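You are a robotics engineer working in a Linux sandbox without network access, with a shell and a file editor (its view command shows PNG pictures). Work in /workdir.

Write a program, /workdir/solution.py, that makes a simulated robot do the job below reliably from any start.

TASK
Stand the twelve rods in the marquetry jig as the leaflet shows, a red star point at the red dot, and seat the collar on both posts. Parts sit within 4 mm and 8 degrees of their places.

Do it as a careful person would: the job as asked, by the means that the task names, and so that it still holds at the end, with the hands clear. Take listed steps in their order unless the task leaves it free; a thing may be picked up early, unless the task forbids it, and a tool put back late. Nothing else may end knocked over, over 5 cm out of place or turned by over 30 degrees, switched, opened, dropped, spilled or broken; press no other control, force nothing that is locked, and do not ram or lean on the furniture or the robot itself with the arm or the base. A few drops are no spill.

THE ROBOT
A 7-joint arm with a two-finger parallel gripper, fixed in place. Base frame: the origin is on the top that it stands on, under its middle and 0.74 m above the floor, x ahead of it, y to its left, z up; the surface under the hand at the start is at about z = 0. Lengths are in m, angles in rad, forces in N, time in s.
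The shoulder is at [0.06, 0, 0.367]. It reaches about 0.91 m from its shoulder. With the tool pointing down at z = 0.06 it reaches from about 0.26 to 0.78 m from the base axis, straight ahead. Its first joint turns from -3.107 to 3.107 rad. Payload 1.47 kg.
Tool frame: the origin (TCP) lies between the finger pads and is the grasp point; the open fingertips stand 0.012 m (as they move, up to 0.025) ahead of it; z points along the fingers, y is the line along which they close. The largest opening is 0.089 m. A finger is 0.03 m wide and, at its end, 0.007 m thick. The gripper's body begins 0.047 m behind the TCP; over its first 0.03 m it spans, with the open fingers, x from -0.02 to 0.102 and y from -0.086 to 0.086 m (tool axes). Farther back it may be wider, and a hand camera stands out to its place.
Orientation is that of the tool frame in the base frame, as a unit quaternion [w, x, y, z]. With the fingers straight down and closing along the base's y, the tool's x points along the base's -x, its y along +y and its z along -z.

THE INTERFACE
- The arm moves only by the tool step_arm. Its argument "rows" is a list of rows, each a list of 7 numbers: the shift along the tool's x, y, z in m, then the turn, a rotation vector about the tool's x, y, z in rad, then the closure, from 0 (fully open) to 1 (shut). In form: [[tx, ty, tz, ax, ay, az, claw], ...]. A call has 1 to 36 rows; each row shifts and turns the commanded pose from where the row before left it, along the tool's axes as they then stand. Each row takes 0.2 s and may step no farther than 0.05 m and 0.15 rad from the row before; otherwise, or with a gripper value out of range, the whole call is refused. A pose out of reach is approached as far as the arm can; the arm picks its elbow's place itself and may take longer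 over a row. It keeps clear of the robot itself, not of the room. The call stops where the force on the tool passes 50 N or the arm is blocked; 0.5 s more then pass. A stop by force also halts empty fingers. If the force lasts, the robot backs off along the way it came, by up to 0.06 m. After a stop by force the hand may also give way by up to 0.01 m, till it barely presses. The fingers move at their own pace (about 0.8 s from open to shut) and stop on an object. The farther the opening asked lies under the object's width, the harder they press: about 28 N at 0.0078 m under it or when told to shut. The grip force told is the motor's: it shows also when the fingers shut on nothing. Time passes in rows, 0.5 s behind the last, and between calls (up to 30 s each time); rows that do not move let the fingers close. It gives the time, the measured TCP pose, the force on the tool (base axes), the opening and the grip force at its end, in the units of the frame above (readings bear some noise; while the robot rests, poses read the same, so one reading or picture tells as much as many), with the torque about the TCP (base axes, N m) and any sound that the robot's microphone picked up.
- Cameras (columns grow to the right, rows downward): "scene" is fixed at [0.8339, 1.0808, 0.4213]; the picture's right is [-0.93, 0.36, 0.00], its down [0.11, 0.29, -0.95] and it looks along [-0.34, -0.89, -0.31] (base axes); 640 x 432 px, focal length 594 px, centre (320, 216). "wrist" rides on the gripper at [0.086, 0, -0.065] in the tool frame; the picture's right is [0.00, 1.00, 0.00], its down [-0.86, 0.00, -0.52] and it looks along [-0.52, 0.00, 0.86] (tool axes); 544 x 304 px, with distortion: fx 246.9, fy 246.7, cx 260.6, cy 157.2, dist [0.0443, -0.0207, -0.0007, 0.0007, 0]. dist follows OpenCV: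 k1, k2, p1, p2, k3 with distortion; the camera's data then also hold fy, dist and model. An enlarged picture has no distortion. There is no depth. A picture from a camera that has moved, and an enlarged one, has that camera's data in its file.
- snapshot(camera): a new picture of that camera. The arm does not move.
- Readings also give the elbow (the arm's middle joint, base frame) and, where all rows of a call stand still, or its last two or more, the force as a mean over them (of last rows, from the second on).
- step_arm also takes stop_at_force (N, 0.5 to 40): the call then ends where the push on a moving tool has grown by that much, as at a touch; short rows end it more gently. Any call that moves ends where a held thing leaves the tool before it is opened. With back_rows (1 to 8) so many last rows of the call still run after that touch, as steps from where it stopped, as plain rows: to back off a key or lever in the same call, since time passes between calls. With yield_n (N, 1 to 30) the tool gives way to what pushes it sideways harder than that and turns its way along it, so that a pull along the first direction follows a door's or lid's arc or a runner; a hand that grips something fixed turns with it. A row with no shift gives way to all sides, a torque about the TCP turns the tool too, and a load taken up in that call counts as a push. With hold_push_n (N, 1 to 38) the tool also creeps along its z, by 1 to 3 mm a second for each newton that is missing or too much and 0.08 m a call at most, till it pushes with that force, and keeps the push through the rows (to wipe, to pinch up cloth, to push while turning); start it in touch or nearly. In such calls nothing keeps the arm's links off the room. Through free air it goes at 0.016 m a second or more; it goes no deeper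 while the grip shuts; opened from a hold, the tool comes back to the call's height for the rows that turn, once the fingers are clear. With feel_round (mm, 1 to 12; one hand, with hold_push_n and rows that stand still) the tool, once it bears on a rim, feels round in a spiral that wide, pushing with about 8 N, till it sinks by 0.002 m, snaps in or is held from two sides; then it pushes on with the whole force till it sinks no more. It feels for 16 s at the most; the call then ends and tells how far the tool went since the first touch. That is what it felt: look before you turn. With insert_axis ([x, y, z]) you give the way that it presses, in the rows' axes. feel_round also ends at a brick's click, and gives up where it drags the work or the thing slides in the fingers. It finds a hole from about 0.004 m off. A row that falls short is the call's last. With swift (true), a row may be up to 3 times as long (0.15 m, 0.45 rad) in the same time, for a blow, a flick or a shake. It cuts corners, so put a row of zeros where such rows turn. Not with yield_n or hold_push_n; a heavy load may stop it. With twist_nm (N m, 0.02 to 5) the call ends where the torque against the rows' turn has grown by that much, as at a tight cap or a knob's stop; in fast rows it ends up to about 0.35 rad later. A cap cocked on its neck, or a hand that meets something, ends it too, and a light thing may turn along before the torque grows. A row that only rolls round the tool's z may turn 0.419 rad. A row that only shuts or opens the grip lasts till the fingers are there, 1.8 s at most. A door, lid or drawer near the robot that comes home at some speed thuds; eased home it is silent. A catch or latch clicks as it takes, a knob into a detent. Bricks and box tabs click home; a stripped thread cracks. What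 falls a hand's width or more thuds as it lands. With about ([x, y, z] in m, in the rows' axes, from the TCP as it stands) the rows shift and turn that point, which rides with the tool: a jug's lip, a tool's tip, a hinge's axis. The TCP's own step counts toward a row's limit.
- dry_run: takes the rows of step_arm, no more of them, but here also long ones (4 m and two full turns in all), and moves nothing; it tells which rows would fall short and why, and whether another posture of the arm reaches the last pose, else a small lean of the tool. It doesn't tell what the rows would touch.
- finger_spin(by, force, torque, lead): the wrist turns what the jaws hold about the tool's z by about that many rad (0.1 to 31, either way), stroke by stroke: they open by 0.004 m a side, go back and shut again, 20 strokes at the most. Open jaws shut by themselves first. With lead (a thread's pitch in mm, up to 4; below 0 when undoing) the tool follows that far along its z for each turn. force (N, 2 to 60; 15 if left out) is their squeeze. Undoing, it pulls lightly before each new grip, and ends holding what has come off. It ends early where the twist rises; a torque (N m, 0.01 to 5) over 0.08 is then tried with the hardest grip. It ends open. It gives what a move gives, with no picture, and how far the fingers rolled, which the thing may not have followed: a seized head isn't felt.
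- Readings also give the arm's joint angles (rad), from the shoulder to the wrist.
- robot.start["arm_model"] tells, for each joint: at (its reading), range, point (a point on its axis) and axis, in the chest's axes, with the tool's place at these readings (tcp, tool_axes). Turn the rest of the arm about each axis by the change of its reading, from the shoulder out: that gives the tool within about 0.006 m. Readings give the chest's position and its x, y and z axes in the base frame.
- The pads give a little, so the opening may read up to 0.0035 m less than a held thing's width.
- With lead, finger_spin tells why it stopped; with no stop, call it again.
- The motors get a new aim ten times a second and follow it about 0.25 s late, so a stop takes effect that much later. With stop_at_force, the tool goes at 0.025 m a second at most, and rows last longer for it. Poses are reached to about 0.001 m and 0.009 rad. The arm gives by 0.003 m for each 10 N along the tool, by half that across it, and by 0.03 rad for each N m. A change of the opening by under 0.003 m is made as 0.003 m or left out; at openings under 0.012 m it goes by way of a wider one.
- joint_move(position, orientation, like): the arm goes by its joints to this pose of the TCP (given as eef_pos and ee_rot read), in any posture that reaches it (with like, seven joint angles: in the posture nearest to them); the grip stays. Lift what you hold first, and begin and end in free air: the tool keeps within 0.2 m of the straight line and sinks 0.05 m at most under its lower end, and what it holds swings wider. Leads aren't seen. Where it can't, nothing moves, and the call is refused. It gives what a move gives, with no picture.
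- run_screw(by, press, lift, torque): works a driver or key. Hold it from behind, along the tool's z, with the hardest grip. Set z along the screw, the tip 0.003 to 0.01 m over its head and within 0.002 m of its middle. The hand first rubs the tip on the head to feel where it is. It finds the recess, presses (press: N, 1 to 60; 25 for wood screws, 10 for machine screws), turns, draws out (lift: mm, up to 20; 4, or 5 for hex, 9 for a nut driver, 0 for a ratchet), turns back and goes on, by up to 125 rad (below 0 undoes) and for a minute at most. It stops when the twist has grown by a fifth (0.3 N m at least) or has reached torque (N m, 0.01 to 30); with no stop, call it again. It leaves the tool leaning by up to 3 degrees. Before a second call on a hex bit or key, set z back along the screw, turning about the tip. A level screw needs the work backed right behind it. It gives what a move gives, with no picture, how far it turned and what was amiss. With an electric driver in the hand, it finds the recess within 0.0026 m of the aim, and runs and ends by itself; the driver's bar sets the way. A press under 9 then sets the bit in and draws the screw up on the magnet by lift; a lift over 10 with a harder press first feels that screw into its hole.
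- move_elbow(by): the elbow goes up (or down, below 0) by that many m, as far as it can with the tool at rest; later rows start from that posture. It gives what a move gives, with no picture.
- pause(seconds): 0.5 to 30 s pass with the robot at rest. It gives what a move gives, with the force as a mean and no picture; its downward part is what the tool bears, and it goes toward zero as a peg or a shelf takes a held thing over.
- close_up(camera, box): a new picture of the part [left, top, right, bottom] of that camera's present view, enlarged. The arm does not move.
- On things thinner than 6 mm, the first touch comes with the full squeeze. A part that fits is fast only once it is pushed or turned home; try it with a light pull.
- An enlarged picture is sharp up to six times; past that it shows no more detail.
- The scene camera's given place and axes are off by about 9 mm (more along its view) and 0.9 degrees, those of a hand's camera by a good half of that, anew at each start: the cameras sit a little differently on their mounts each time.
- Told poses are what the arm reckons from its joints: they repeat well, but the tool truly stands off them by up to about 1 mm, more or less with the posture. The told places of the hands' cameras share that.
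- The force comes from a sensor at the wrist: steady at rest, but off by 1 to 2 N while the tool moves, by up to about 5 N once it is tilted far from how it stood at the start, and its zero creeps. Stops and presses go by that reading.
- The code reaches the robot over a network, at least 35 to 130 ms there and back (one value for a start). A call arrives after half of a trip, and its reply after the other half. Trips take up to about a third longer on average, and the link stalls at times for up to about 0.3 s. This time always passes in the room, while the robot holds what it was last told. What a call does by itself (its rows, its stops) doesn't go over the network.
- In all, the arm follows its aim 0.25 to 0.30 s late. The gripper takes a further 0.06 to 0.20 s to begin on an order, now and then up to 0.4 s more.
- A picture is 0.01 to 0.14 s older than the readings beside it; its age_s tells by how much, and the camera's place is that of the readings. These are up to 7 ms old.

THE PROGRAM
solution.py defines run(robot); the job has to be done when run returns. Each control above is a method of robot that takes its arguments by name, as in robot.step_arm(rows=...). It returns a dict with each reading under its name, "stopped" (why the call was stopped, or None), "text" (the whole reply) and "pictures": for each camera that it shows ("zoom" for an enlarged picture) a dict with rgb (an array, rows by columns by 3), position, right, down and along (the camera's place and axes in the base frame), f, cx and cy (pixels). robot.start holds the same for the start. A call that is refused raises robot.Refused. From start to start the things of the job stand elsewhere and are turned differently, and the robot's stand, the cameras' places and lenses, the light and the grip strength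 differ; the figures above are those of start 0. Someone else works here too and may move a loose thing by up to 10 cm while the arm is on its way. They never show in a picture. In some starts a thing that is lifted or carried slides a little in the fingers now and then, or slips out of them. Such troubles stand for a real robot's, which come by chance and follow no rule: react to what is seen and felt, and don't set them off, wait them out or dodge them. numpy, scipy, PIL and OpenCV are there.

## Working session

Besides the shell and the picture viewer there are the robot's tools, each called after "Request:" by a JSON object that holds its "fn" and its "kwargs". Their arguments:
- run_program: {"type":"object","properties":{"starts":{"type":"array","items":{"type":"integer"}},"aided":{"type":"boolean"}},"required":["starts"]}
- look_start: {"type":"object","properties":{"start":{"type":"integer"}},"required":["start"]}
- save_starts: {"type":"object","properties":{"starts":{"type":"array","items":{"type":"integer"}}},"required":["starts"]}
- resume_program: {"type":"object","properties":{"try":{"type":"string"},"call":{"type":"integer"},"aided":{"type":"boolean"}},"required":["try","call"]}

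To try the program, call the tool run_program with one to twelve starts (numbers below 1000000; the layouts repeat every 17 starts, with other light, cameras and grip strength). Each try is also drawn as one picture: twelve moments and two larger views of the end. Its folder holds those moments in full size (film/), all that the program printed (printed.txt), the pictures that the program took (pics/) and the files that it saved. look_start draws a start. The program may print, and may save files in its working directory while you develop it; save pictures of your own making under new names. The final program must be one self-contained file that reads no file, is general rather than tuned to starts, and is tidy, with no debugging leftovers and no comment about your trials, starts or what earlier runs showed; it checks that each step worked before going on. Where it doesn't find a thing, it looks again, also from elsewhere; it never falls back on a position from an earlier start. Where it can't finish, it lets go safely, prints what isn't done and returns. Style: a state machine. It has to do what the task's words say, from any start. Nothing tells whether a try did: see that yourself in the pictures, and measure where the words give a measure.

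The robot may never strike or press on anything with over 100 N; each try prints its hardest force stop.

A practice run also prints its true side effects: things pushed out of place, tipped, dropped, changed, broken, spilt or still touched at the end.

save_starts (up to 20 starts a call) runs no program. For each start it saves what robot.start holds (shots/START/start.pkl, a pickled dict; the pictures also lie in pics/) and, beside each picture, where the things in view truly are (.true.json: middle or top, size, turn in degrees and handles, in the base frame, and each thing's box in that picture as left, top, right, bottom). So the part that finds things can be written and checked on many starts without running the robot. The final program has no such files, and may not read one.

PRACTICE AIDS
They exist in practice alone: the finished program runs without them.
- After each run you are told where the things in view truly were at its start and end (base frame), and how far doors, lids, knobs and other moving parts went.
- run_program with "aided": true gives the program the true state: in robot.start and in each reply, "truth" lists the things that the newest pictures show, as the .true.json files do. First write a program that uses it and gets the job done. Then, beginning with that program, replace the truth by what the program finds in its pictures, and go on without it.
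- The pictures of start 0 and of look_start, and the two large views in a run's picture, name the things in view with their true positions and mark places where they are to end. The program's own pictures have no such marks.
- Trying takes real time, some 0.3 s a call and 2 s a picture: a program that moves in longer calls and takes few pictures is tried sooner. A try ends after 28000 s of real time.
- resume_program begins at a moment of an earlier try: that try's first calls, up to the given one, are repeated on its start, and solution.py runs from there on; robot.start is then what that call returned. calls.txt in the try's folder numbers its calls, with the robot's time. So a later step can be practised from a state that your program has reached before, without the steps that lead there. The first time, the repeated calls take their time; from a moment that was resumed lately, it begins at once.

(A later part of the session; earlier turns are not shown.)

```bash
cd /workdir && cat src/65_grips.py src/70_bench.py
```

```text
# ---------------------------------------------------------------- grips

GRIP_DEPTH = 12 * MM
RELEASE_PLAY = 5 * MM


@dataclass
class Grip:
    """Ways to hold a part across one width: tool poses in the part's frame, each with a cost."""
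    width: float
    opening: float
    grasps: np.ndarray
    costs: np.ndarray


def grasp(across, along, tip, width):
    """The tool pose that closes along `across` and points along `along`, its fingertips at `tip`."""
    pose = frame(tip - tip_ahead(width) * along)
    pose[:3, :3] = np.column_stack([np.cross(across, along), across, along])
    return pose


def make_grip(width, play, rated_grasps):
    grasps, costs = zip(*rated_grasps)
    return Grip(width, width + play, np.array(grasps), np.array(costs))


def top_grip(play):
    """Two faces near either end of a rod, the fingers along it."""
    return make_grip(ROD_WIDTH, play, [
        (turn @ grasp(across, -UP, (ROD_LENGTH / 2 - GRIP_DEPTH) * UP + shift * np.cross(across, UP), ROD_WIDTH),
         abs(shift) * 30) for turn in ROD_TURNS for across in (heading(60 * DEG), heading(120 * DEG))
        for shift in (-3 * MM, 0, 3 * MM)])


def side_grip(width, play, angles, cost):
    """Two opposite faces or edges of a rod, the fingers at any slant to it."""
    rated = []
    core = np.mgrid[-6:6:7j, -24:24:25j].reshape(2, -1).T * MM
    for angle, slant, height, bite in product(angles, range(0, 360, 15), (-12, 0, 12), (-13, -9, -5, 0, 8)):
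        across = heading(angle * DEG)
        sideways = np.cross(across, UP)
        along = np.sin(slant * DEG) * sideways - np.cos(slant * DEG) * UP
        pose = grasp(across, along, height * MM * UP + bite * MM * along, width)
        x, _, z = carry(inverse(pose), core @ [sideways, UP]).T
        under_pad = np.mean((np.abs(x) < 15 * MM) & (z < tip_ahead(width)) & (z > 0))
        if under_pad > 0.06 and z.min() > -25 * MM:
            rated.append((pose, cost + max(0, 1 - under_pad / 0.4)))
    return make_grip(width, play, rated)


def lying_grip():
    """The slanted faces of a rod that lies on the mat, the pads going in as deep as the mat lets them."""
    rated = []
    for angle, side, end, slant, height in product((60, 120, 240, 300), (-1, 1), (-1, 1), (20, 30, 40), (-8, 0, 6)):
        across = heading(angle * DEG)
        inward, downward = side * np.cross(across, UP), end * UP
        along = np.cos(slant * DEG) * inward + np.sin(slant * DEG) * downward
        tip = height * MM * downward - (0.5 * MM + 15 * MM * np.sin(slant * DEG)) * inward
        rated.append((grasp(across, along, tip, ROD_WIDTH), slant / 25 - height / 40))
    return make_grip(ROD_WIDTH, 7 * MM, rated)


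def end_grip(play):
    """The two end faces of a rod."""
    return make_grip(ROD_LENGTH, play, [
        (grasp(np.array([0, 0, side]), heading(angle * DEG), bite * MM * heading(angle * DEG), ROD_LENGTH), -bite / 15)
        for side, angle, bite in product((-1.0, 1.0), range(0, 360, 10), (-5.5, -2, 3, 8))])


def tab_grip():
    """The sides of either of the collar's tabs."""
    rated = []
    for turn, side, slant in product(COLLAR_TURNS, (-1.0, 1.0), np.array([-30, -15, 0, 15, 30]) * DEG):
        along = np.array([np.sin(slant), 0, -np.cos(slant)])
        tip = np.array([TAB_PLACE, 0, 2 * MM + 15 * MM * abs(np.sin(slant))])
        rated.append((turn @ grasp(np.array([0, side, 0]), along, tip, TAB_WIDTH), abs(slant) + 0.3 * (side < 0)))
    return make_grip(TAB_WIDTH, 14 * MM, rated)


def ring_grip():
    """The inside and the outside of one of the collar's six sides."""
    rated = []
    for angle, side, slant in product(range(30, 360, 60), (-1, 1), np.array([-30, -15, 0, 15, 30]) * DEG):
        outward = heading(angle * DEG)
        along = np.sin(slant) * np.cross(outward, UP) - np.cos(slant) * UP
        tip = 53.5 * MM * outward + (2 * MM + 15 * MM * abs(np.sin(slant))) * UP
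        rated.append((grasp(side * outward, along, tip, RING_WIDTH), 1 + abs(slant)))
    return make_grip(RING_WIDTH, 14 * MM, rated)


def touch_grip(rod):
    """The shut fingertips, at any slant, on the middle of the uppermost face of a rod."""
    corners = carry(rod.pose, ROD_CORNERS)
    spot = corners[np.argsort(corners[:, 2])[4:]].mean(0)
    tips, rated = level(oblong(-15, 15, -7, 7), tip_ahead(0) / MM), []
    for yaw, pitch, roll in product(np.arange(0, 360, 30) * DEG, np.arange(-60, 61, 20) * DEG, np.array([-25, 0, 25]) * DEG):
        pose = hand_down(spot, yaw, pitch) @ frame(turn=(roll, 0, 0))
        heights = carry(pose, tips)[:, 2]
        rated.append((inverse(rod.pose) @ pose @ frame(-tips[heights < heights.min() + 1 * MM].mean(0)), abs(roll)))
    return make_grip(0, 0, rated)


TOP_GRIPS = [top_grip(16 * MM), top_grip(8 * MM)]
SIDE_GRIPS = [side_grip(ROD_WIDTH, 16 * MM, (60, 120, 240, 300), 0), side_grip(45.8 * MM, 16 * MM, (0, 180), 0.7),
              side_grip(27.3 * MM, 14 * MM, (90, 270), 1.2), side_grip(ROD_WIDTH, 7 * MM, (60, 120, 240, 300), 0.8)]
END_GRIPS = [end_grip(14 * MM), end_grip(6 * MM)]
LYING_GRIP, TAB_GRIP, RING_GRIP = lying_grip(), tab_grip(), ring_grip()


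@dataclass
class Move:
    """A part taken with a grasp and brought to a goal: a slot of the jig, or (no slot) a place on the mat.

    Where the fingers have no room beside the goal, the part is let go `lift` above it.
    """
    part: Part
    grip: Grip
    slot: int
    grasp: np.ndarray
    goal: np.ndarray
    lift: float
    effort: float

    @property
    def pick(self):
        return self.part.pose @ self.grasp

    @property
    def release(self):
        return raised(self.goal @ self.grasp, self.lift)


def best_delivery(surroundings, part, grip, slot, grasps, costs, goals):
    """The least awkward move with any of the grasps to any of the goals, or None."""
    gap, options = grip.width + RELEASE_PLAY, []
    for (chosen, cost), goal in product(zip(grasps, costs), goals):
        if np.isfinite(lean_effort(goal @ chosen)):
            options.append(Move(part, grip, slot, chosen, goal, 0.0, cost))
            lift = ROD_TOPS + 1.5 * MM - lowest(goal @ chosen, boxes_of(gap))
            if slot is not None and part.shape is ROD and 0 < lift < 0.022:
                options.append(Move(part, grip, slot, chosen, goal, lift, cost + 2.5))
    if options:
        efforts = surroundings.efforts(np.array([move.release for move in options]), gap,
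                                       4 * MM if slot is None else 0.7 * MM)
        for move, effort in zip(options, efforts):
            move.effort += effort
    return easiest(options)


def easiest(moves):
    return min((move for move in moves if move and np.isfinite(move.effort)), key=lambda move: move.effort, default=None)


def best_move(surroundings, part, grip, slot, goals):
    """The least awkward way to take a part with that grip and bring it to one of the goals, or None."""
    def guess(poses):
        boxes = boxes_of(grip.opening)
        clear = (lowest(poses, boxes) > 1 * MM) & (lowest(poses, boxes[2:]) > 4 * MM)
        return np.where(clear, lean_effort(poses), np.inf)

    picks, load = part.pose @ grip.grasps, carry(part.pose, part.shape.skin)
    guesses = grip.costs + guess(picks)
    at_goal = np.full(len(picks), np.inf)
    at_goal[np.isfinite(guesses)] = guess(goals[:, None] @ grip.grasps[np.isfinite(guesses)]).min(0)
    order = np.argsort(guesses + at_goal)[:np.isfinite(at_goal).sum()]
    for first in range(0, len(order), 48):
        batch = order[first:first + 48]
        costs = grip.costs[batch] + surroundings.efforts(picks[batch], grip.opening, 2 * MM, load)
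        kept = np.argsort(costs + at_goal[batch])[:min(np.isfinite(costs).sum(), 4 if slot is None else 12)]
        move = best_delivery(surroundings, part, grip, slot, grip.grasps[batch[kept]], costs[kept], goals)
        if move:
            return move
    return None


# ---------------------------------------------------------------- the bench

LATTICE = 28 * MM


def rod_slot(colour, degrees):
    """Brown rods lie across the hexagon's corners; red and yellow ones are the star's points."""
    radius, turn = (1.5 * LATTICE, 90) if colour == BROWN else (LATTICE * np.sqrt(3) / 2, 0)
    return colour, flat(*radius * heading(degrees * DEG)[:2], (degrees + turn) * DEG, JIG_FLOOR + ROD_LENGTH / 2)


# The leaflet's steps in their order. The jig's x runs through the posts and its y toward the red dot.
SLOTS = ([rod_slot(BROWN, degrees) for degrees in (300, 240, 180, 0, 60, 120)]
         + [rod_slot(RED, degrees) for degrees in (90, 210, 330)]
         + [rod_slot(YELLOW, degrees) for degrees in (30, 150, 270)]
         + [(BLACK, frame((0, 0, COLLAR_SEAT)))])
COLLAR_SLOT = len(SLOTS) - 1
PROUD, ADRIFT = 4.2 * MM, 1.3 * MM


class Bench:
    """What is known of the table and the things on it."""

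    def __init__(self, kinematics, mat, jig, leaflet):
        self.kinematics, self.mat = kinematics, mat
        self.jig, self.leaflet = Part(JIG, GREY, jig), Part(LEAFLET, GREY, leaflet)
        self.stand = Part(STAND, BLACK, np.eye(4))
        self.loose, self.seated, self.adrift, self.shunned = [], {}, {}, []
        self.spots = None

    def things(self, without=None):
        parts = [self.jig, self.leaflet, self.stand, *self.loose, *self.seated.values()]
        return [part for part in parts if part is not without]

    def screens(self, without=None):
        return [part for part in self.things(without) if part is not self.jig]

    def surroundings(self, without=None):
        return Surroundings(self.kinematics, self.things(without), self.mat, self.shunned)

    def next_slot(self):
        return next((slot for slot in range(len(SLOTS)) if slot not in self.seated), None)

    def missing(self, colour):
        known = sum(part.colour == colour for part in [*self.loose, *self.seated.values()])
        return sum(wanted == colour for wanted, _ in SLOTS) - known

    def complete(self):
        return len(self.loose) + len(self.seated) == len(SLOTS)

    def home(self, slot):
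        return self.jig.pose @ SLOTS[slot][1]

    def at_home(self, slot, rise=0.0):
        return Part(COLLAR if slot == COLLAR_SLOT else ROD, SLOTS[slot][0], raised(self.home(slot), rise))

    def unseat(self, part):
        """Count a part among the loose ones, if it was in the jig."""
        for slot in [slot for slot, seated in self.seated.items() if seated is part]:
            self.loose.append(self.seated.pop(slot))

    def beside_jig(self, points):
        """How far points lie outside the jig's plate."""
        return np.max(np.abs(carry(inverse(self.jig.pose), points)[..., :2]) - PLATE.max(0) * MM, axis=-1)

    def free_places(self, part, count, away_from=None):
        """Roomy, easily reached places elsewhere on the mat, those near the part first."""
        spots = self.spots[::5, ::5].reshape(-1, 3)
        spots = spots[(inside(self.mat, spots) > 0.14) & (np.linalg.norm(spots - part.pose[:3, 3], axis=1) > 0.06)]
        points = self.surroundings(part).points
        room = cKDTree(points[:, :2]).query(spots[:, :2])[0]
        costs = (np.linalg.norm(spots - part.pose[:3, 3], axis=1)
                 + 8 * np.maximum(0, (0.1 if part.shape is ROD else 0.16) - room)
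                 + 10 * np.maximum(0, np.abs(self.kinematics.radius(spots) - 0.47) - 0.1))
        if away_from is not None:
            costs += 5 * np.maximum(0, 0.3 - np.linalg.norm(spots - away_from.pose[:3, 3], axis=1))
        places = []
        for spot in spots[np.argsort(costs)]:
            if all(np.linalg.norm(spot - place) > 0.08 for place in places):
                places.append(spot)
            if len(places) == count:
                break
        return places

    # -- keeping up with the pictures

    def map_spots(self, views):
        """Mark where rods may be: on the mat, and away from anything too big to be a rod."""
        cell = 4 * MM
        self.spots = table_grid(self.jig.pose[:2, 3], 0.7, cell)
        wooden = [view.rate({BROWN: 1, RED: 1, YELLOW: 1, GREEN: -1}) for view in views]
        wooden = np.uint8(evidence(views, wooden, self.spots + (0, 0, 0.015)) > 0.3)
        wooden = cv2.morphologyEx(wooden * (inside(self.mat, self.spots) > 0), cv2.MORPH_OPEN, disc(0.03 / cell))
        self.spots[(cv2.dilate(wooden, disc(0.06 / cell)) > 0) | (inside(self.mat, self.spots) < 0.015)
                   | (self.beside_jig(self.spots) < 5 * MM)] = np.nan

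    def anchor(self, view, held=()):
        """Set a picture's pose right by the jig in it; give the correction that told poses need there."""
        spread = np.array([1.5 * MM, 1.5 * MM, 0.4 * MM, 0.002, 0.002, 0.006])
        seen, support = measure([view], JIG, self.jig.pose, spread, (3, 2, 1, 0.7), [*self.screens(), *held])
        correction = self.jig.pose @ inverse(seen) if support > 0.5 else np.eye(4)
        view.told, view.tool = correction @ view.told, correction @ view.tool
        return correction

    def review(self, views):
        """Bring the loose parts up to date with new pictures."""
        for part in [part for part in self.loose if part.shape is ROD]:
            values = [rod_values(view, part.colour, self.screens(part)) for view in views]
            if on_mat(part) and share_seen(views, values, part.pose) > 0.7:
                guesses = nudged(part.pose, np.outer((0,) if upright(part) else (0, 1), (0, 0, 0, 0, 0, np.pi)))
                part.pose, _ = climb(outline_score(views, values), guesses,
                                     LEVEL * (3 * MM, 3 * MM, 0, 0, 0, 10 * DEG), rounds=8)
                if rod_merit(views, values, part.pose) < FAIR_MERIT:
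                    self.loose.remove(part)
        for colour in (YELLOW, RED, BROWN):
            if self.missing(colour) > 0:
                self.loose += find_rods(views, colour, self.spots, self.screens())[:self.missing(colour)]
        if self.missing(BLACK) > 0:
            self.loose += find_collar(views, self.jig.pose[:2, 3])
        self.loose = [part for part in self.loose if not self.cuts_jig(part)]

    def cuts_jig(self, part):
        """Whether a part is thought to be on the mat where the jig's plate is."""
        corners = carry(part.pose, part.shape.corners)
        return on_mat(part) and self.beside_jig(corners[corners[:, 2] < 10 * MM]).min() < -4 * MM

    def seek_strays(self, views, place):
        for colour in (YELLOW, RED, BROWN):
            while self.missing(colour) > 0 and (stray := find_stray(views, colour, place, self.screens())):
                self.loose.append(stray)

    def confirm(self, views, slot):
        """The part that the pictures show in a slot, if perhaps not all the way down; or None."""
        part, screens = self.at_home(slot), self.things(self.seated.get(slot))
        heights, tilts = np.arange(21) * MM, np.arange(-8, 9, 2) * DEG if part.shape is COLLAR else 0
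        guesses = variants(part.pose, part.pose, (0, 0, heights, tilts, tilts, 0)) if len(views) > 1 else part.pose[None]
        guess = guesses[edge_scores(views, part.shape, guesses, screens).argmax()]
        spread = np.array([1.5 * MM, 1.5 * MM, 0.7 * MM, 0.5 * DEG, 0.5 * DEG, 2.5 * DEG])
        pose, support = measure(views, part.shape, guess, spread, (2.5, 1.5, 1, 0.7), screens)
        share = min(top_share(view, pose, part.colour) for view in views) if part.shape is ROD else 1
        self.note("confirm", slot, part, pose, support, share)
        if (support < (0.25 if part.shape is ROD else 0.4) or share < 0.7 or apart(pose, part.pose) > 4 * MM
                or np.linalg.norm(turn_of(inverse(part.pose) @ pose)) > 12 * DEG):
            return None
        rise = np.max((carry(pose, part.shape.corners) - carry(part.pose, part.shape.corners))[:, 2])
        return Part(part.shape, part.colour, pose) if rise > PROUD else part

    def watch_reds(self, view):
        """Note the red rods that stand too far inward to leave room for the rods still to come."""
        self.adrift = {}
        for slot, part in self.seated.items():
            if part.colour == RED and self.next_slot() not in (COLLAR_SLOT, None):
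                pose = find_red_top(view, part, self.seated.values())
                if (inverse(self.home(slot)) @ pose)[0, 3] < -ADRIFT:
                    self.adrift[slot] = pose

    def note(self, *things):
        pass

    def proud(self):
        """The slots whose parts have not gone all the way down."""
        return [slot for slot, part in self.seated.items() if not np.allclose(part.pose, self.home(slot))]

    def audit(self, views):
        """Bring the jig's contents up to date with pictures from several sides."""
        self.seated = {slot: part for slot in self.seated if (part := self.confirm(views, slot))}
        self.loose = [part for part in self.loose if on_mat(part)]
        for slot, (colour, _) in enumerate(SLOTS):
            if slot not in self.seated and self.missing(colour) > 0 and (part := self.confirm(views, slot)):
                self.seated[slot] = part
        self.seek_strays(views, self.jig.pose[:2, 3])
```

```bash
cd /workdir && cat src/10_base.py src/20_shapes.py src/30_arm.py
```

```text
"""Assemble the marquetry block: twelve rhombic rods into the jig, then the collar.

The hand camera is calibrated on the jig, every part is found by fitting its known
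shape to the pictures, and a state machine picks, places and checks one part at a time.
"""
from dataclasses import dataclass
from functools import cached_property
from itertools import islice, product

import cv2
import numpy as np
from scipy.ndimage import map_coordinates, uniform_filter
from scipy.spatial import ConvexHull, cKDTree
from scipy.spatial.distance import cdist
from scipy.spatial.transform import Rotation

MM = 1e-3
DEG = np.pi / 180
UP = np.array([0, 0, 1.0])


class Trouble(Exception):
    """A step did not go as planned."""


# ---------------------------------------------------------------- frames

def frame(position=(0, 0, 0), turn=(0, 0, 0)):
    """A 4x4 pose from a position and a rotation vector; stacks of them give a stack of poses."""
    position, turn = np.broadcast_arrays(np.array(position, float), np.array(turn, float))
    pose = np.tile(np.eye(4), (*turn.shape[:-1], 1, 1))
    pose[..., :3, :3] = Rotation.from_rotvec(turn.reshape(-1, 3).copy()).as_matrix().reshape(*turn.shape, 3)
    pose[..., :3, 3] = position
    return pose


def flat(x, y, yaw=0.0, z=0.0):
    return frame((x, y, z), (0, 0, yaw))


def raised(pose, by):
    return frame(np.multiply.outer(by, UP)) @ pose


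def inverse(pose):
    return np.linalg.inv(pose)


def nudged(pose, change):
    """The pose shifted and turned about its own origin, both in its parent's axes."""
    result = frame(turn=change[..., 3:]) @ pose
    result[..., :3, 3] = pose[..., :3, 3] + change[..., :3]
    return result


def variants(pose, axes, steps):
    """The pose shifted and turned along the axes by every combination of six lists of steps."""
    changes = np.array(list(product(*map(np.atleast_1d, steps))), float)
    return axes @ frame(changes[:, :3], changes[:, 3:]) @ inverse(axes) @ pose


def carry(pose, points):
    """Points of a frame in its parent's axes; a stack of poses gives a stack of point sets."""
    return points @ np.swapaxes(pose[..., :3, :3], -1, -2) + pose[..., None, :3, 3]


def turn_of(pose):
    return Rotation.from_matrix(pose[..., :3, :3]).as_rotvec()


def yaw_of(pose):
    return np.arctan2(pose[1, 0], pose[0, 0])


def tilt_of(pose):
    """The angle between the frame's z and the vertical, whichever way up it is."""
    return np.arccos(min(1.0, abs(pose[2, 2])))


def wrap(angle, period=2 * np.pi):
    return (angle + period / 2) % period - period / 2


def heading(angle):
    return np.array([np.cos(angle), np.sin(angle), 0.0])


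def apart(a, b):
    """The level distance between two poses."""
    return np.linalg.norm(a[:2, 3] - b[:2, 3])


def blend(a, b, share):
    """The pose that lies a share of the straight way from a to b."""
    pose = a @ frame(turn=share * turn_of(inverse(a) @ b))
    pose[:3, 3] = a[:3, 3] + share * (b[:3, 3] - a[:3, 3])
    return pose


def hand_down(position, yaw, pitch=0.0):
    """A tool pose with the fingers down and the camera toward yaw; pitch swings the fingers that way."""
    return frame(position, (0, 0, yaw)) @ frame(turn=(np.pi, 0, 0)) @ frame(turn=(0, pitch, 0))

# ---------------------------------------------------------------- shapes

class Shape:
    """A body made of convex blocks, with points on the edges that show in a picture."""

    def __init__(self, blocks, lines=(), spacing=4 * MM, margin=0.0):
        self.blocks = [np.array(block, float) for block in blocks]
        self.corners = np.vstack(self.blocks)
        self.lines = lines
        self.spacing, self.margin = spacing, margin

    @cached_property
    def planes(self):
        return [np.unique(ConvexHull(block).equations.round(6), axis=0) for block in self.blocks]

    @cached_property
    def edges(self):
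        """Points along the lines, and the same points moved a little farther along them."""
        points, ahead = [], []
        for start, end in self.lines:
            length = np.linalg.norm(end - start)
            count = int(np.clip(length / self.spacing, 1, 14))
            points.append(start + np.outer((np.arange(count) + 1) / (count + 1), end - start))
            ahead.append(points[-1] + 0.1 * MM * (end - start) / length)
        return np.vstack(points), np.vstack(ahead)

    @cached_property
    def skin(self):
        """Points all over the surface."""
        points = [self.corners]
        for block in self.blocks:
            for a, b, c in block[ConvexHull(block).simplices]:
                count = int(np.linalg.norm([b - a, c - b, a - c], axis=1).max() / self.spacing) + 1
                u, v = np.tril_indices(count + 1)
                points.append(a + np.outer(u / count, b - a) + np.outer(v / count, c - b))
        points = np.vstack(points)
        return points[np.unique(np.round(points / self.spacing), axis=0, return_index=True)[1]]

    def hides(self, points, eye, margin):
        """Which points the body, grown by the margin, hides from the eye (all in its own frame)."""
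        hidden = np.zeros(len(points), bool)
        for planes in self.planes:
            room = margin - planes[:, 3] - points @ planes[:, :3].T
            rate = (eye - points) @ planes[:, :3].T + 1e-12
            enter = np.where(rate < 0, room / rate, 0).max(1)
            leave = np.where(rate > 0, room / rate, 1).min(1)
            hidden |= enter < leave
        return hidden


def level(outline, z):
    """An outline given in mm, laid at a height given in mm."""
    return np.c_[outline, np.full(len(outline), z)] * MM


def prism(outline, low, high):
    return np.vstack([level(outline, low), level(outline, high)])


def loop(outline, z):
    points = level(outline, z)
    return list(zip(points, np.roll(points, -1, 0)))


def circle(x, y, radius, count=12):
    angles = np.arange(count) * 2 * np.pi / count
    return np.c_[x + radius * np.cos(angles), y + radius * np.sin(angles)]


def hexagon(apothem):
    return circle(0, 0, apothem / np.cos(30 * DEG), 6)


def oblong(left, right, near, far):
    return np.array([[left, near], [right, near], [right, far], [left, far]], float)


def wall(inner, outer, low, high):
    inside, outside = hexagon(inner), hexagon(outer)
    return [prism(np.array([inside[k - 1], inside[k], outside[k], outside[k - 1]]), low, high) for k in range(6)]


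ROD_WIDTH, ROD_LENGTH = 23.66 * MM, 50 * MM
JIG_FLOOR, ROD_TOPS, COLLAR_SEAT = 12 * MM, 62 * MM, 38 * MM
TAB_WIDTH, TAB_PLACE, RING_WIDTH = 24 * MM, 85 * MM, 8.9 * MM
RHOMBUS = np.array([[22.9, -0.45], [22.9, 0.45], [0, 13.65], [-22.9, 0.45], [-22.9, -0.45], [0, -13.65]])
PLATE = oblong(-104.5, 104.5, -74.7, 74.7)
TABS = [oblong(64, 99.7, -12, 12), oblong(-99.7, -64, -12, 12)]
DOTS = np.array([[0, 57.2, 28.1], [0, 69.45, 12.4]])

ROD = Shape(
    [prism(RHOMBUS, -23.8, 23.8)],
    [line for z in (-23.8, 23.8) for line in loop(RHOMBUS, z) if np.linalg.norm(line[1] - line[0]) > 5 * MM]
    + list(zip(level(RHOMBUS, -23.8), level(RHOMBUS, 23.8))),
    spacing=3 * MM)
JIG = Shape(
    [prism(PLATE, 0, 11), *wall(48.75, 63.7, 12, 26), *wall(50.4, 63.7, 26, 28)]
    + [prism(circle(x, 0, radius), 12, top) for x in (-84, 84) for radius, top in ((8, 38), (4, 55))],
    loop(PLATE, 11) + loop(hexagon(48.75), 12) + loop(hexagon(48.75), 26) + loop(hexagon(63.7), 28)
    + [line for x in (-84, 84) for line in loop(circle(x, 0, 8.25), 38)]
    + [line for x in (-91.8, 91.8) for y in (-62, 62) for line in loop(circle(x, y, 3.2, 8), 12.3)]
    + [line for x, y, z in DOTS for line in loop(circle(x, y, 5.05), z)])
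COLLAR = Shape(
    wall(49, 57.9, 3, 13) + wall(52, 57.9, 0, 3) + [prism(tab, 0, 12.5) for tab in TABS],
    loop(hexagon(49), 13) + loop(hexagon(49), 3) + loop(hexagon(57.9), 13) + loop(hexagon(57.9), 0)
    + [line for tab in TABS for z in (0, 12.5) for line in loop(tab, z)])
LEAFLET = Shape(
    [np.array([[x, y, z] for x in (-0.21, 0.21) for y, z in ((-0.096, 0), (0.096, 0), (0.052, 0.265))])],
    spacing=12 * MM, margin=10 * MM)
STAND = Shape(
    [prism(oblong(-138, 138, -135, 215), 70, 100), prism(circle(0, 0, 128), 0, 70),
     prism(circle(-100, 170, 28), 100, 900), prism(circle(60, 0, 68), 100, 400)],
    spacing=12 * MM, margin=6 * MM)

ROD_TURNS = frame(turn=np.pi * np.array([[0, 0, 0], [0, 0, 1], [1, 0, 0], [0, 1, 0]]))
COLLAR_TURNS = ROD_TURNS[:2]


def tip_ahead(gap):
    """How far the fingertips stand ahead of the TCP."""
    return np.interp(gap / MM, [0, 24, 31, 44, 62, 89], [24.4, 25.2, 25.2, 23.8, 20.8, 12.5]) * MM


def hand_boxes(gap):
    """The hand's half on the tool's +y side, as boxes (x, x, y, y, z, z in mm)."""
    pad, tip = gap / 2 / MM, tip_ahead(gap) / MM
    return np.array([
        [-15, 15, pad, pad + 7, tip - 11, tip],
        [-15, 15, pad, pad + 14, tip - 45, tip - 11],
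        [-18, 18, pad, pad + 32, tip - 60, tip - 40],
        [-20, 20, 0, min(pad + 50, 87), -95, tip - 58],
        [-38, 38, 0, 52, -170, -47],
        [0, 108, 0, 48, -90, -47],
        [-57, 0, 0, 35, -127, -80]])


def fingers(gap):
    """The part of the hand that its camera sees."""
    pad, tip = gap / 2 / MM, tip_ahead(gap) / MM
    return Shape([np.vstack([level(oblong(-15, 15, side * pad, side * (pad + thickness)), tip - back)
                             for thickness, back in ((8, 0), (15, 11), (20, 55))]) for side in (-1, 1)])



# ---------------------------------------------------------------- the arm

FULL_GAP = 0.089
STRETCHED = 0.55


def tool_pose(reading):
    w, x, y, z = reading["ee_rot"]
    return frame(reading["eef_pos"], Rotation.from_quat([x, y, z, w]).as_rotvec())


class Kinematics:
    """Forward and inverse kinematics, for many postures at once."""

    def __init__(self, start):
        model = start["arm_model"]
        axes, origin = np.array(start["chest axes"]).T, np.array(start["chest position"])
        self.zero = np.array(model["at"])
        self.low, self.high = np.array(model["range"]).T
        self.points = np.array(model["point"]) @ axes.T + origin
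        self.axes = np.array(model["axis"]) @ axes.T
        self.axes /= np.linalg.norm(self.axes, axis=1, keepdims=True)
        self.tool = np.eye(4)
        self.tool[:3, :3] = Rotation.from_matrix(axes @ np.array(model["tool_axes"]).T).as_matrix()
        self.tool[:3, 3] = axes @ model["tcp"] + origin
        self.shoulder = self.points[0]
        self.cross = np.array([np.cross(np.eye(3), axis) for axis in self.axes])

    def forward(self, postures):
        """Tool poses, and a point on each joint's axis with that axis."""
        angles = np.atleast_2d(postures) - self.zero
        pose = np.tile(np.eye(4), (len(angles), 1, 1))
        points, axes = [], []
        for point, axis, cross, angle in zip(self.points, self.axes, self.cross, angles.T):
            points.append(pose[:, :3, :3] @ point + pose[:, :3, 3])
            axes.append(pose[:, :3, :3] @ axis)
            step = np.tile(np.eye(4), (len(angles), 1, 1))
            step[:, :3, :3] += (np.sin(angle)[:, None, None] * cross
                                + (1 - np.cos(angle))[:, None, None] * (cross @ cross))
            step[:, :3, 3] = point - step[:, :3, :3] @ point
            pose = pose @ step
        return pose @ self.tool, np.stack(points, 1), np.stack(axes, 1)

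    def azimuth(self, position):
        offset = position[..., :2] - self.shoulder[:2]
        return np.arctan2(offset[..., 1], offset[..., 0])

    def radius(self, position):
        return np.linalg.norm(position[..., :2] - self.shoulder[:2], axis=-1)

    def solve(self, poses, seeds=None):
        """Elbow-up postures for the poses, and which of them are within reach."""
        poses = np.reshape(poses, (-1, 4, 4))
        if seeds is None:
            azimuth = self.azimuth(poses[:, :3, 3] - 0.2 * poses[:, :3, 2])
            q = np.tile([0, 0.3, 0, 2.0, 0, np.pi - 2.3, 0], (len(poses), 1))
            q[:, 0] = azimuth
            q[:, 6] = wrap(azimuth - np.arctan2(poses[:, 1, 1], poses[:, 0, 1]) - np.pi / 2)
        else:
            q = np.broadcast_to(seeds, (len(poses), 7)).copy()
        for step in range(45):
            tool, points, axes = self.forward(q)
            miss = np.c_[poses[:, :3, 3] - tool[:, :3, 3],
                         0.3 * turn_of(poses[:, :3, :3] @ np.swapaxes(tool[:, :3, :3], 1, 2))]
            slope = np.concatenate([np.cross(axes, tool[:, None, :3, 3] - points), 0.3 * axes], 2)
            upright = np.array([0, 0, 1, 0, 0.15, 0, 0]) * (2e-3 if step < 30 else 0)
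            normal = slope @ np.swapaxes(slope, 1, 2) + np.diag(upright + (1e-3 if step < 30 else 1e-4))
            change = np.linalg.solve(normal, slope @ miss[..., None] - (upright * q)[..., None])[..., 0]
            q = q + change / np.maximum(1, np.abs(change).max(1, keepdims=True) / 0.4)
            if seeds is None:
                q[:, 6] = wrap(q[:, 6])
            q[:, 3] = np.maximum(q[:, 3], STRETCHED)
        reached = np.linalg.norm(miss, axis=1) < 0.5 * MM
        return q, reached & np.all((q > self.low + 0.08) & (q < self.high - 0.08), axis=1)


class Arm:
    """The robot's controls, with the commanded pose and the newest readings kept at hand."""

    def __init__(self, robot):
        self.robot = robot
        self.kinematics = Kinematics(robot.start)
        self.reading = robot.start
        self.aim = self.pose
        self.closure = 0.0

    @property
    def pose(self):
        return tool_pose(self.reading)

    @property
    def posture(self):
        return np.array(self.reading["joint angles"])

    @property
    def gap(self):
        return self.reading["finger_gap"]

    @property
    def force(self):
        return np.array(self.reading["contact_force"])

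    def _take(self, reading, aim):
        self.reading = reading
        short = np.linalg.norm(self.pose[:3, 3] - aim[:3, 3]) > 4 * MM
        self.aim = self.pose if reading["stopped"] else aim
        return not (reading["stopped"] or short)

    def slide(self, pose, step=0.02, force=None):
        """Move the tool straight to a pose; tell whether it got there."""
        start = self.aim
        count = int(np.ceil(max(np.linalg.norm(pose[:3, 3] - start[:3, 3]) / step,
                                np.linalg.norm(turn_of(inverse(start) @ pose)) / 0.1, 1)))
        path = [blend(start, pose, i / count) for i in range(count + 1)]
        guard = {} if force is None else {"stop_at_force": force}
        for first in range(0, count, 36):
            part = path[first:first + 37]
            moves = [inverse(a) @ b for a, b in zip(part, part[1:])]
            rows = [[*move[:3, 3].tolist(), *turn_of(move).tolist(), self.closure] for move in moves]
            if not self._take(self.robot.step_arm(rows=rows, **guard), part[-1]):
                return False
        return True

    def swing(self, pose, posture):
        """Move by the joints to a pose, in the given posture; tell whether the robot took the move on."""
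        x, y, z, w = Rotation.from_matrix(pose[:3, :3]).as_quat().tolist()
        try:
            reading = self.robot.joint_move(position=pose[:3, 3].tolist(), orientation=[w, x, y, z],
                                            like=posture.tolist())
        except self.robot.Refused:
            return False
        if not self._take(reading, pose):
            raise Trouble(reading["stopped"] or "the arm fell short")
        return True

    def set_gap(self, gap):
        self.closure = float(np.clip(1 - gap / FULL_GAP, 0, 1))
        self._take(self.robot.step_arm(rows=[[0, 0, 0, 0, 0, 0, self.closure]]), self.aim)
```

```bash
cd /workdir && cat dev/tr.sh dev/off.py dev/hooks.py dev/res.sh dev/mk.sh; sh dev/tr.sh 030_start9 | tail -80 | cut -c1-200 | head -70
```

```text
grep "t=\|Setback\|search\|glance\|inspect\|reroute\|examine\|DROP\|drawn\|dragged\|press\|Done\|Not done\|Error\|stopped" /workdir/runs/$1/trace.txt | grep -v "changed by as much" | sed 's/jig [-0-9. ]*mount [-0-9. ]*//' | cut -c1-${2:-170}
"""offline helpers: load a log and rebuild views"""
import pickle,glob,sys,time,types,numpy as np,cv2
np.set_printoptions(precision=3,suppress=True,linewidth=170)
src=''.join(open(f).read() for f in sorted(glob.glob('/workdir/src/*.py')))
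open('/workdir/dev/_s.py','w').write(src)
sys.path.insert(0,'/workdir/dev')
from _s import *
class Log:
        path=path if '/' in path else '/workdir/runs/'+path
        s.path=path
        s.L=sum((pickle.load(open(f,'rb')) for f in sorted(glob.glob(path+'/log*.pkl'))),[]);st=dict(s.L[0]['start'])
        st['pictures']={'wrist':s.L[0].get('wrist') or pickle.load(open('/workdir/shots/0/start.pkl','rb'))['pictures']['wrist']}
        s.robot=types.SimpleNamespace(start=st);s.arm=Arm(s.robot);s.cam=Camera(s.arm)
    def view(s,i):
        l=s.L[i];return View(s.cam,l['pic'],tool_pose(l['last']),l['last']['finger_gap'])
    def truth(s,idx):
        out={}
        for i in idx:
            for t in s.L[i]['truth'] or []: out[(t['name'],tuple(t['centre']))]=t
        return list(out.values())
PAL=np.array([[60,140,60],[200,200,200],[0,0,0],[20,70,130],[0,0,255],[0,230,255],[255,0,255],[255,128,0]],np.uint8)
def tile(ims,nc,path='/workdir/dev/z.png',k=1):
    ims=[cv2.resize(i,(544,307)) if i.shape[:2]!=(307,544) else i for i in ims]
    while len(ims)%nc: ims.append(ims[0]*0)
    cv2.imwrite(path,cv2.resize(np.vstack([np.hstack(ims[i:i+nc]) for i in range(0,len(ims),nc)]),None,fx=k,fy=k,interpolation=cv2.INTER_AREA))
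def bgr(v): return np.ascontiguousarray(v.rgb[...,::-1].astype(np.uint8))
def draw(im,v,shape,pose,col=(255,0,0)):
    for b in shape.blocks:
        cv2.polylines(im,[cv2.convexHull((np.clip(v.project(carry(pose,b)),-2e3,2e3)*8).round().astype(np.int32))],True,col,1,cv2.LINE_AA,3)
    return im
def world(g,i):
    w=g.L[i]['world'];g.cam.mount=w['mount'];g.cam.mat=w['mat']
    b=Bench(g.arm.kinematics,w['sides'],w['jig'],w['leaflet'])
    mk=lambda c,p:Part(COLLAR if c==BLACK else ROD,c,p)
    b.loose=[mk(*x) for x in w['loose']];b.seated={k:mk(*x) for k,x in w['seated'].items()}
    b.spots=table_grid(w['jig'][:2,3],0.64,4*MM)
    return b,w['move']
def dots(im,v,shape,pose,col=(255,0,0)):
    for q in v.project(carry(pose,shape.edges[0][~shape.hides(shape.edges[0],(inverse(pose)@v.pose)[:3,3],-3e-4)])): cv2.circle(im,tuple((q*8).round().astype(int).clip(-9999,9999).tolist()),5,col,-1,cv2.LINE_AA,3)
    return im

# ---- development only: print what the states do
def _truth_near(pose, name):
    T = [t for t in (SPY.truth or []) if name in t['name']]
    return min(T, key=lambda t: np.linalg.norm(np.array(t['centre']) - pose[:3, 3]), default=None)
def _r(x, n=1): return ' '.join(f'{v:.{n}f}' for v in np.atleast_1d(x))
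def _diff(part, pose):
    t = _truth_near(pose, COLOUR_NAMES[part.colour].split()[0])
    if t is None: return ''
    c = pose[:3, 3] + (pose[:3, 2] * 0.0065 if part.shape is COLLAR else 0)
    return f"| true-own {_r((np.array(t['centre']) - c) * 1e3)} yaw {wrap(t['yaw'] * DEG - yaw_of(pose), np.pi) / DEG:.1f} tilt {t['tilt']}"
def _at(): return f'   [{SPY.n}|{len(_LOG) - 1}]'
def _note(self, what, *a):
    m = self.move
    if what == 'sight':
        print(_at(), f'sight sup {a[1]:.2f}', _diff(a[0], a[0].pose))
    elif what in ('grasp', 'slid'):
        new = inverse(self.arm.pose) @ a[0]; old = inverse(m.grasp)
        extra = f'sup {a[1]:.2f}' if what == 'grasp' else f'gain {a[1]:.3f} far {a[2] * 1e3:.1f} score {a[3]:.2f}'
        print(_at(), f'{what} {extra} shift {_r((new[:3, 3] - old[:3, 3]) * 1e3)} turn {_r(turn_of(new @ inverse(old)) / DEG)}', _diff(m.part, a[0] if what == 'grasp' else m.part.pose))
    else:
        print(_at(), what, *a)
Job.note = _note
def _bnote(self, what, slot, part, pose, support, share):
    import sys
    off = inverse(self.jig.pose) @ pose; home = SLOTS[slot][1]
    bad = support < 0.55 or share < 0.8 or apart(off, home) > 0.002 or abs(off[2, 3] - home[2, 3]) > 0.0015
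    if bad or (slot == max(self.seated, default=-1)):
        print(_at(), f'confirm {slot} sup {support:.2f} share {share:.2f} off {_r((off - home)[:3, 3] * 1e3)} yaw {wrap(yaw_of(off) - yaw_of(home), np.pi) / DEG:.1f}', _diff(part, pose))
Bench.note = _bnote
def _wrap_state(name):
    f = getattr(Job, name)
    def g(self):
        global JOB
        JOB = self
        r = f(self); m = self.move
        if name == 'choose' and r.__name__ == 'approach':
            p = m.part.pose @ m.grasp
            print(f'[{SPY.n}] t={SPY.last["time"]:.0f} slot {m.slot} {COLOUR_NAMES[m.part.colour]} at {_r(m.part.pose[:3, 3], 3)} tilt {tilt_of(m.part.pose) / DEG:.0f} -> {_r(m.goal[:3, 3], 3)} w {m.grip.width * 1e3:.0f}/{m.grip.opening * 1e3:.0f} lean {tilt_of(p) / DEG:.0f}/{tilt_of(m.goal @ m.grasp) / DEG:.0f} effort {m.effort:.1f}')
        elif name != 'choose':
            b = self.bench
            print(f'[{SPY.n}] {name}: jig {_r(b.jig.pose[:2, 3], 4)} {yaw_of(b.jig.pose) / DEG:.2f} mount {_r(self.camera.mount[:3, 3] * 1e3)} missing', [b.missing(c) for c in (BROWN, RED, YELLOW, BLACK)], 'seated', len(b.seated), 'log', len(_LOG) - 1, *[f'STRAY {_r(p.pose[:3, 3], 3)} tilt {tilt_of(p.pose) / DEG:.0f} {_diff(p, p.pose)}' for p in b.loose if not on_mat(p)])
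        return r
    g.__name__ = name
    setattr(Job, name, g)
for _n in ('survey', 'calibrate', 'take_stock', 'glance', 'search', 'examine', 'inspect', 'press', 'reroute', 'choose'): _wrap_state(_n)
def _world():
    j = globals().get('JOB')
    if not j or not j.bench: return None
    b = j.bench; m = j.move
    return dict(mount=j.camera.mount, mat=j.camera.mat, sides=b.mat, jig=b.jig.pose, leaflet=b.leaflet.pose, loose=[(p.colour, p.pose) for p in b.loose], seated={k: (p.colour, p.pose) for k, p in b.seated.items()},
                move=m and dict(colour=m.part.colour, pose=m.part.pose, grasp=m.grasp, goal=m.goal, slot=m.slot, lift=m.lift, width=m.grip.width))
# sh dev/res.sh RUN LOGIDX START 'stop expression'
cd /workdir; sh dev/mk.sh >/dev/null; python3 dev/mkres.py $1 $2 dev/x3.py; echo "START = '$3'
STOP = lambda j: $4" >> solution.py
cd /workdir
if [ "$1" = clean ]; then cat src/*.py > solution.py; else cat src/*.py dev/hooks.py dev/debug.py > solution.py; fi
python3 -c "import time;t=time.time();import solution;print('import ok',round(time.time()-t,1))"
[31] t=36 slot 0 brown rod at 0.344 0.094 0.025 tilt 0 -> 0.476 0.191 0.037 w 24/40 lean 0/0 effort 0.0
[64] t=75 slot 1 brown rod at 0.669 0.192 0.025 tilt 0 -> 0.446 0.161 0.037 w 24/40 lean 0/0 effort 0.2
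[76] inspect: missing [0, 0, 0, 0] seated 1 log 27
[76] t=94 slot 1 brown rod at 0.418 0.444 0.025 tilt 0 -> 0.446 0.161 0.037 w 24/40 lean 0/0 effort 0.2
[110] t=131 slot 2 brown rod at 0.315 -0.058 0.025 tilt 0 -> 0.405 0.172 0.037 w 24/40 lean 0/0 effort 0.4
[143] t=171 slot 3 brown rod at 0.644 0.412 0.025 tilt 0 -> 0.465 0.231 0.037 w 24/40 lean 0/0 effort 0.3
[192] t=225 slot None brown rod at 0.616 0.251 0.012 tilt 90 -> 0.595 0.142 0.025 w 24/31 lean 36/70 effort 3.2
[210] t=255 slot 4 brown rod at 0.595 0.142 0.025 tilt 0 -> 0.425 0.242 0.037 w 24/40 lean 0/0 effort 0.1
[243] t=290 slot None brown rod at 0.164 0.174 0.025 tilt 0 -> 0.275 0.302 0.025 w 46/62 lean 15/15 effort 1.8
[258] t=316 slot 5 brown rod at 0.275 0.302 0.025 tilt 0 -> 0.395 0.213 0.037 w 24/40 lean 0/0 effort 1.9
[290] t=349 slot 6 red rod at 0.447 0.051 0.025 tilt 0 -> 0.418 0.219 0.037 w 24/40 lean 0/0 effort 3.9
[320] t=381 slot 7 red rod at 0.492 0.348 0.025 tilt 0 -> 0.429 0.178 0.037 w 24/40 lean 0/0 effort 3.9
   [357|81] drawn 7 [-2.1 -0.8] [-0.2  1.8  2.8]
[360] t=433 slot 8 red rod at 0.590 0.351 0.025 tilt 0 -> 0.459 0.208 0.037 w 24/40 lean 0/0 effort 3.9
   [405|90] drawn 8 [-2.  0.] [-1.2 -0.3  3.2]
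[408] t=493 slot None yellow rod at 0.265 0.116 0.025 tilt 0 -> 0.275 0.302 0.025 w 24/40 lean 15/15 effort 0.1
[423] t=523 slot 9 yellow rod at 0.275 0.302 0.025 tilt 0 -> 0.442 0.225 0.037 w 24/40 lean 0/0 effort 3.9
[435] reroute: missing [0, 0, 1, 0] seated 9 log 97
[442] t=557 slot 9 yellow rod at 0.315 0.342 0.025 tilt 0 -> 0.442 0.225 0.037 w 24/40 lean 0/0 effort 3.9
[476] t=592 slot None yellow rod at 0.181 -0.018 0.025 tilt 0 -> 0.275 0.302 0.025 w 24/40 lean 30/30 effort 0.5
[493] t=622 slot 10 yellow rod at 0.275 0.302 0.025 tilt 0 -> 0.412 0.196 0.037 w 24/40 lean 0/0 effort 3.9
[523] t=653 slot None yellow rod at 0.723 0.489 0.025 tilt 0 -> 0.415 0.442 0.025 w 24/40 lean 30/30 effort 0.5
[540] t=686 slot 11 yellow rod at 0.415 0.442 0.025 tilt 0 -> 0.452 0.185 0.037 w 24/40 lean 0/0 effort 3.9
[576] examine: missing [0, 0, 0, 0] seated 12 log 125
[576] t=725 slot 12 collar at 0.394 -0.222 0.000 tilt 0 -> 0.435 0.202 0.038 w 24/38 lean 0/0 effort 0.5
Setback: there is no free way for the arm.
[587] reroute: missing [0, 0, 0, 1] seated 12 log 128
Setback: there is no free way for the arm.
[588] reroute: missing [0, 0, 0, 1] seated 12 log 128
Setback: there is no free way for the arm.
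[589] reroute: missing [0, 0, 0, 1] seated 12 log 128
Setback: there is no free way for the arm.
[590] reroute: missing [0, 0, 0, 1] seated 12 log 128
Setback: there is no free way for the arm.
[591] reroute: missing [0, 0, 0, 1] seated 12 log 128
Setback: there is no free way for the arm.
[592] reroute: missing [0, 0, 0, 1] seated 12 log 128
Setback: there is no free way for the arm.
[593] reroute: missing [0, 0, 0, 1] seated 12 log 128
Setback: there is no free way for the arm.
[594] reroute: missing [0, 0, 0, 1] seated 12 log 128
Setback: there is no free way for the arm.
[595] reroute: missing [0, 0, 0, 1] seated 12 log 128
Setback: there is no free way for the arm.
[596] reroute: missing [0, 0, 0, 1] seated 12 log 128
Setback: there is no free way for the arm.
[597] reroute: missing [0, 0, 0, 1] seated 12 log 128
Setback: there is no free way for the arm.
[598] reroute: missing [0, 0, 0, 1] seated 12 log 128
Setback: there is no free way for the arm.
[599] reroute: missing [0, 0, 0, 1] seated 12 log 128
Setback: there is no free way for the arm.
[600] reroute: missing [0, 0, 0, 1] seated 12 log 128
Setback: there is no free way for the arm.
[601] reroute: missing [0, 0, 0, 1] seated 12 log 128
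Setback: there is no free way for the arm.
[602] reroute: missing [0, 0, 0, 1] seated 12 log 128
Setback: there is no free way for the arm.
[603] reroute: missing [0, 0, 0, 1] seated 12 log 128
Setback: there is no free way for the arm.
[604] reroute: missing [0, 0, 0, 1] seated 12 log 128
Setback: there is no free way for the arm.
[605] reroute: missing [0, 0, 0, 1] seated 12 log 128
Setback: there is no free way for the arm.
[606] reroute: missing [0, 0, 0, 1] seated 12 log 128
Setback: there is no free way for the arm.
[607] reroute: missing [0, 0, 0, 1] seated 12 log 128
Setback: there is no free way for the arm.
[608] reroute: missing [0, 0, 0, 1] seated 12 log 128
Setback: there is no free way for the arm.
```

```bash
cd /workdir && ls runs/030_start9 | head -20; tail -5 runs/030_start9/trace.txt; grep -n "" runs/030_start9/calls.txt | sed -n '575,592p' | cut -c1-260; cat dev/debug.py
```

```text
calls.txt
film
film.png
log00.pkl
log01.pkl
log02.pkl
pics
printed.txt
solution.py
trace.txt
[609] reroute: jig 0.4353 0.2017 44.75 mount 5.0 0.4 -6.5 missing [0, 0, 0, 1] seated 12 log 128
Setback: there is no free way for the arm.
[610] reroute: jig 0.4353 0.2017 44.75 mount 5.0 0.4 -6.5 missing [0, 0, 0, 1] seated 12 log 128
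Setback: there is no free way for the arm.
Not done: collar (step 13).
575:575 724.8 s joint_move
576:576 724.9 s close_up
577:577 727.3 s step_arm
578:578 729.1 s joint_move
579:579 730.8 s joint_move
580:580 730.9 s close_up
581:581 734.6 s step_arm
582:582 734.7 s close_up
583:583 736.3 s step_arm
584:584 737.4 s step_arm
585:585 737.5 s close_up
586:586 739.3 s step_arm
587:587 740.4 s step_arm
588:588 741.8 s step_arm
589:589 743.1 s step_arm
590:590 744.6 s step_arm
591:591 746.0 s step_arm
592:592 747.3 s step_arm


# ---- development only: record pictures and truth
import pickle as _pickle, time as _time, traceback as _tb
_LOG = []; _TRACE = []; _print = print
def print(*a, end=None):
    _TRACE.append(' '.join(map(str, a)))
class _Spy:
    def __init__(s, robot):
        s._r = robot; s.start = robot.start; s.Refused = robot.Refused; s.last = robot.start; s.n = 0; s.truth = robot.start.get('truth')
        _LOG.append(dict(tag='start', start={k: v for k, v in robot.start.items() if k != 'pictures'}, pic=robot.start['pictures'].get('scene'), wrist=robot.start['pictures'].get('wrist')))
    def __getattr__(s, name):
        def call(**k):
            s.n += 1
            if s.n > 1500: raise RuntimeError('call cap')
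            try:
                r = getattr(s._r, name)(**k)
            except s.Refused as e:
                print(f'   [{s.n}] {name} refused: {e}'); raise
            if 'eef_pos' in r: s.last = r
            if r.get('truth'): s.truth = r['truth']
            if r.get('stopped'): print(f'   [{s.n}] {name} stopped: {r["stopped"][:60]} F {r.get("contact_force")}')
            for key in r:
                if 'sound' in key or 'heard' in key: print(f'   [{s.n}] {key}: {r[key]}')
            for cam, pic in r.get('pictures', {}).items():
                import sys
                f = sys._getframe(1); names = []
                while f and len(names) < 5:
                    names.append(f.f_code.co_name); f = f.f_back
                _LOG.append(dict(tag=f'{s.n}:' + '/'.join(names[1:4]), n=s.n, pic=pic, truth=r.get('truth'), world=globals().get('_world', lambda: None)(), last={k: v for k, v in s.last.items() if k not in ('pictures', 'truth', 'text', 'arm_model')}))
            return r
        return call
_run = run
def run(robot):
    global SPY
    SPY = _Spy(robot); t = _time.time(); c = _time.process_time()
    try:
        _run(SPY)
    except Exception:
        print(_tb.format_exc())
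    finally:
        for i in range(0, len(_LOG), 60): _pickle.dump(_LOG[i:i + 60], open(f'log{i // 60:02d}.pkl', 'wb'))
        open('trace.txt', 'w').write('\n'.join(_TRACE) + '\n')
        _print('\n'.join([x[-300:] if 'Traceback' in x else x[:90] for x in _TRACE if x.startswith(('Setback', 'Done', 'Not done', 'Traceback', '!'))][-8:]))
        _print({k: sum(k in x for x in _TRACE) for k in ('] t=', 'caught', 'search:', 'inspect:', 'examine:', 'press:', 'reroute:', 'drawn')}, f'real {_time.time() - t:.0f} s, cpu {_time.process_time() - c:.0f} s')
```

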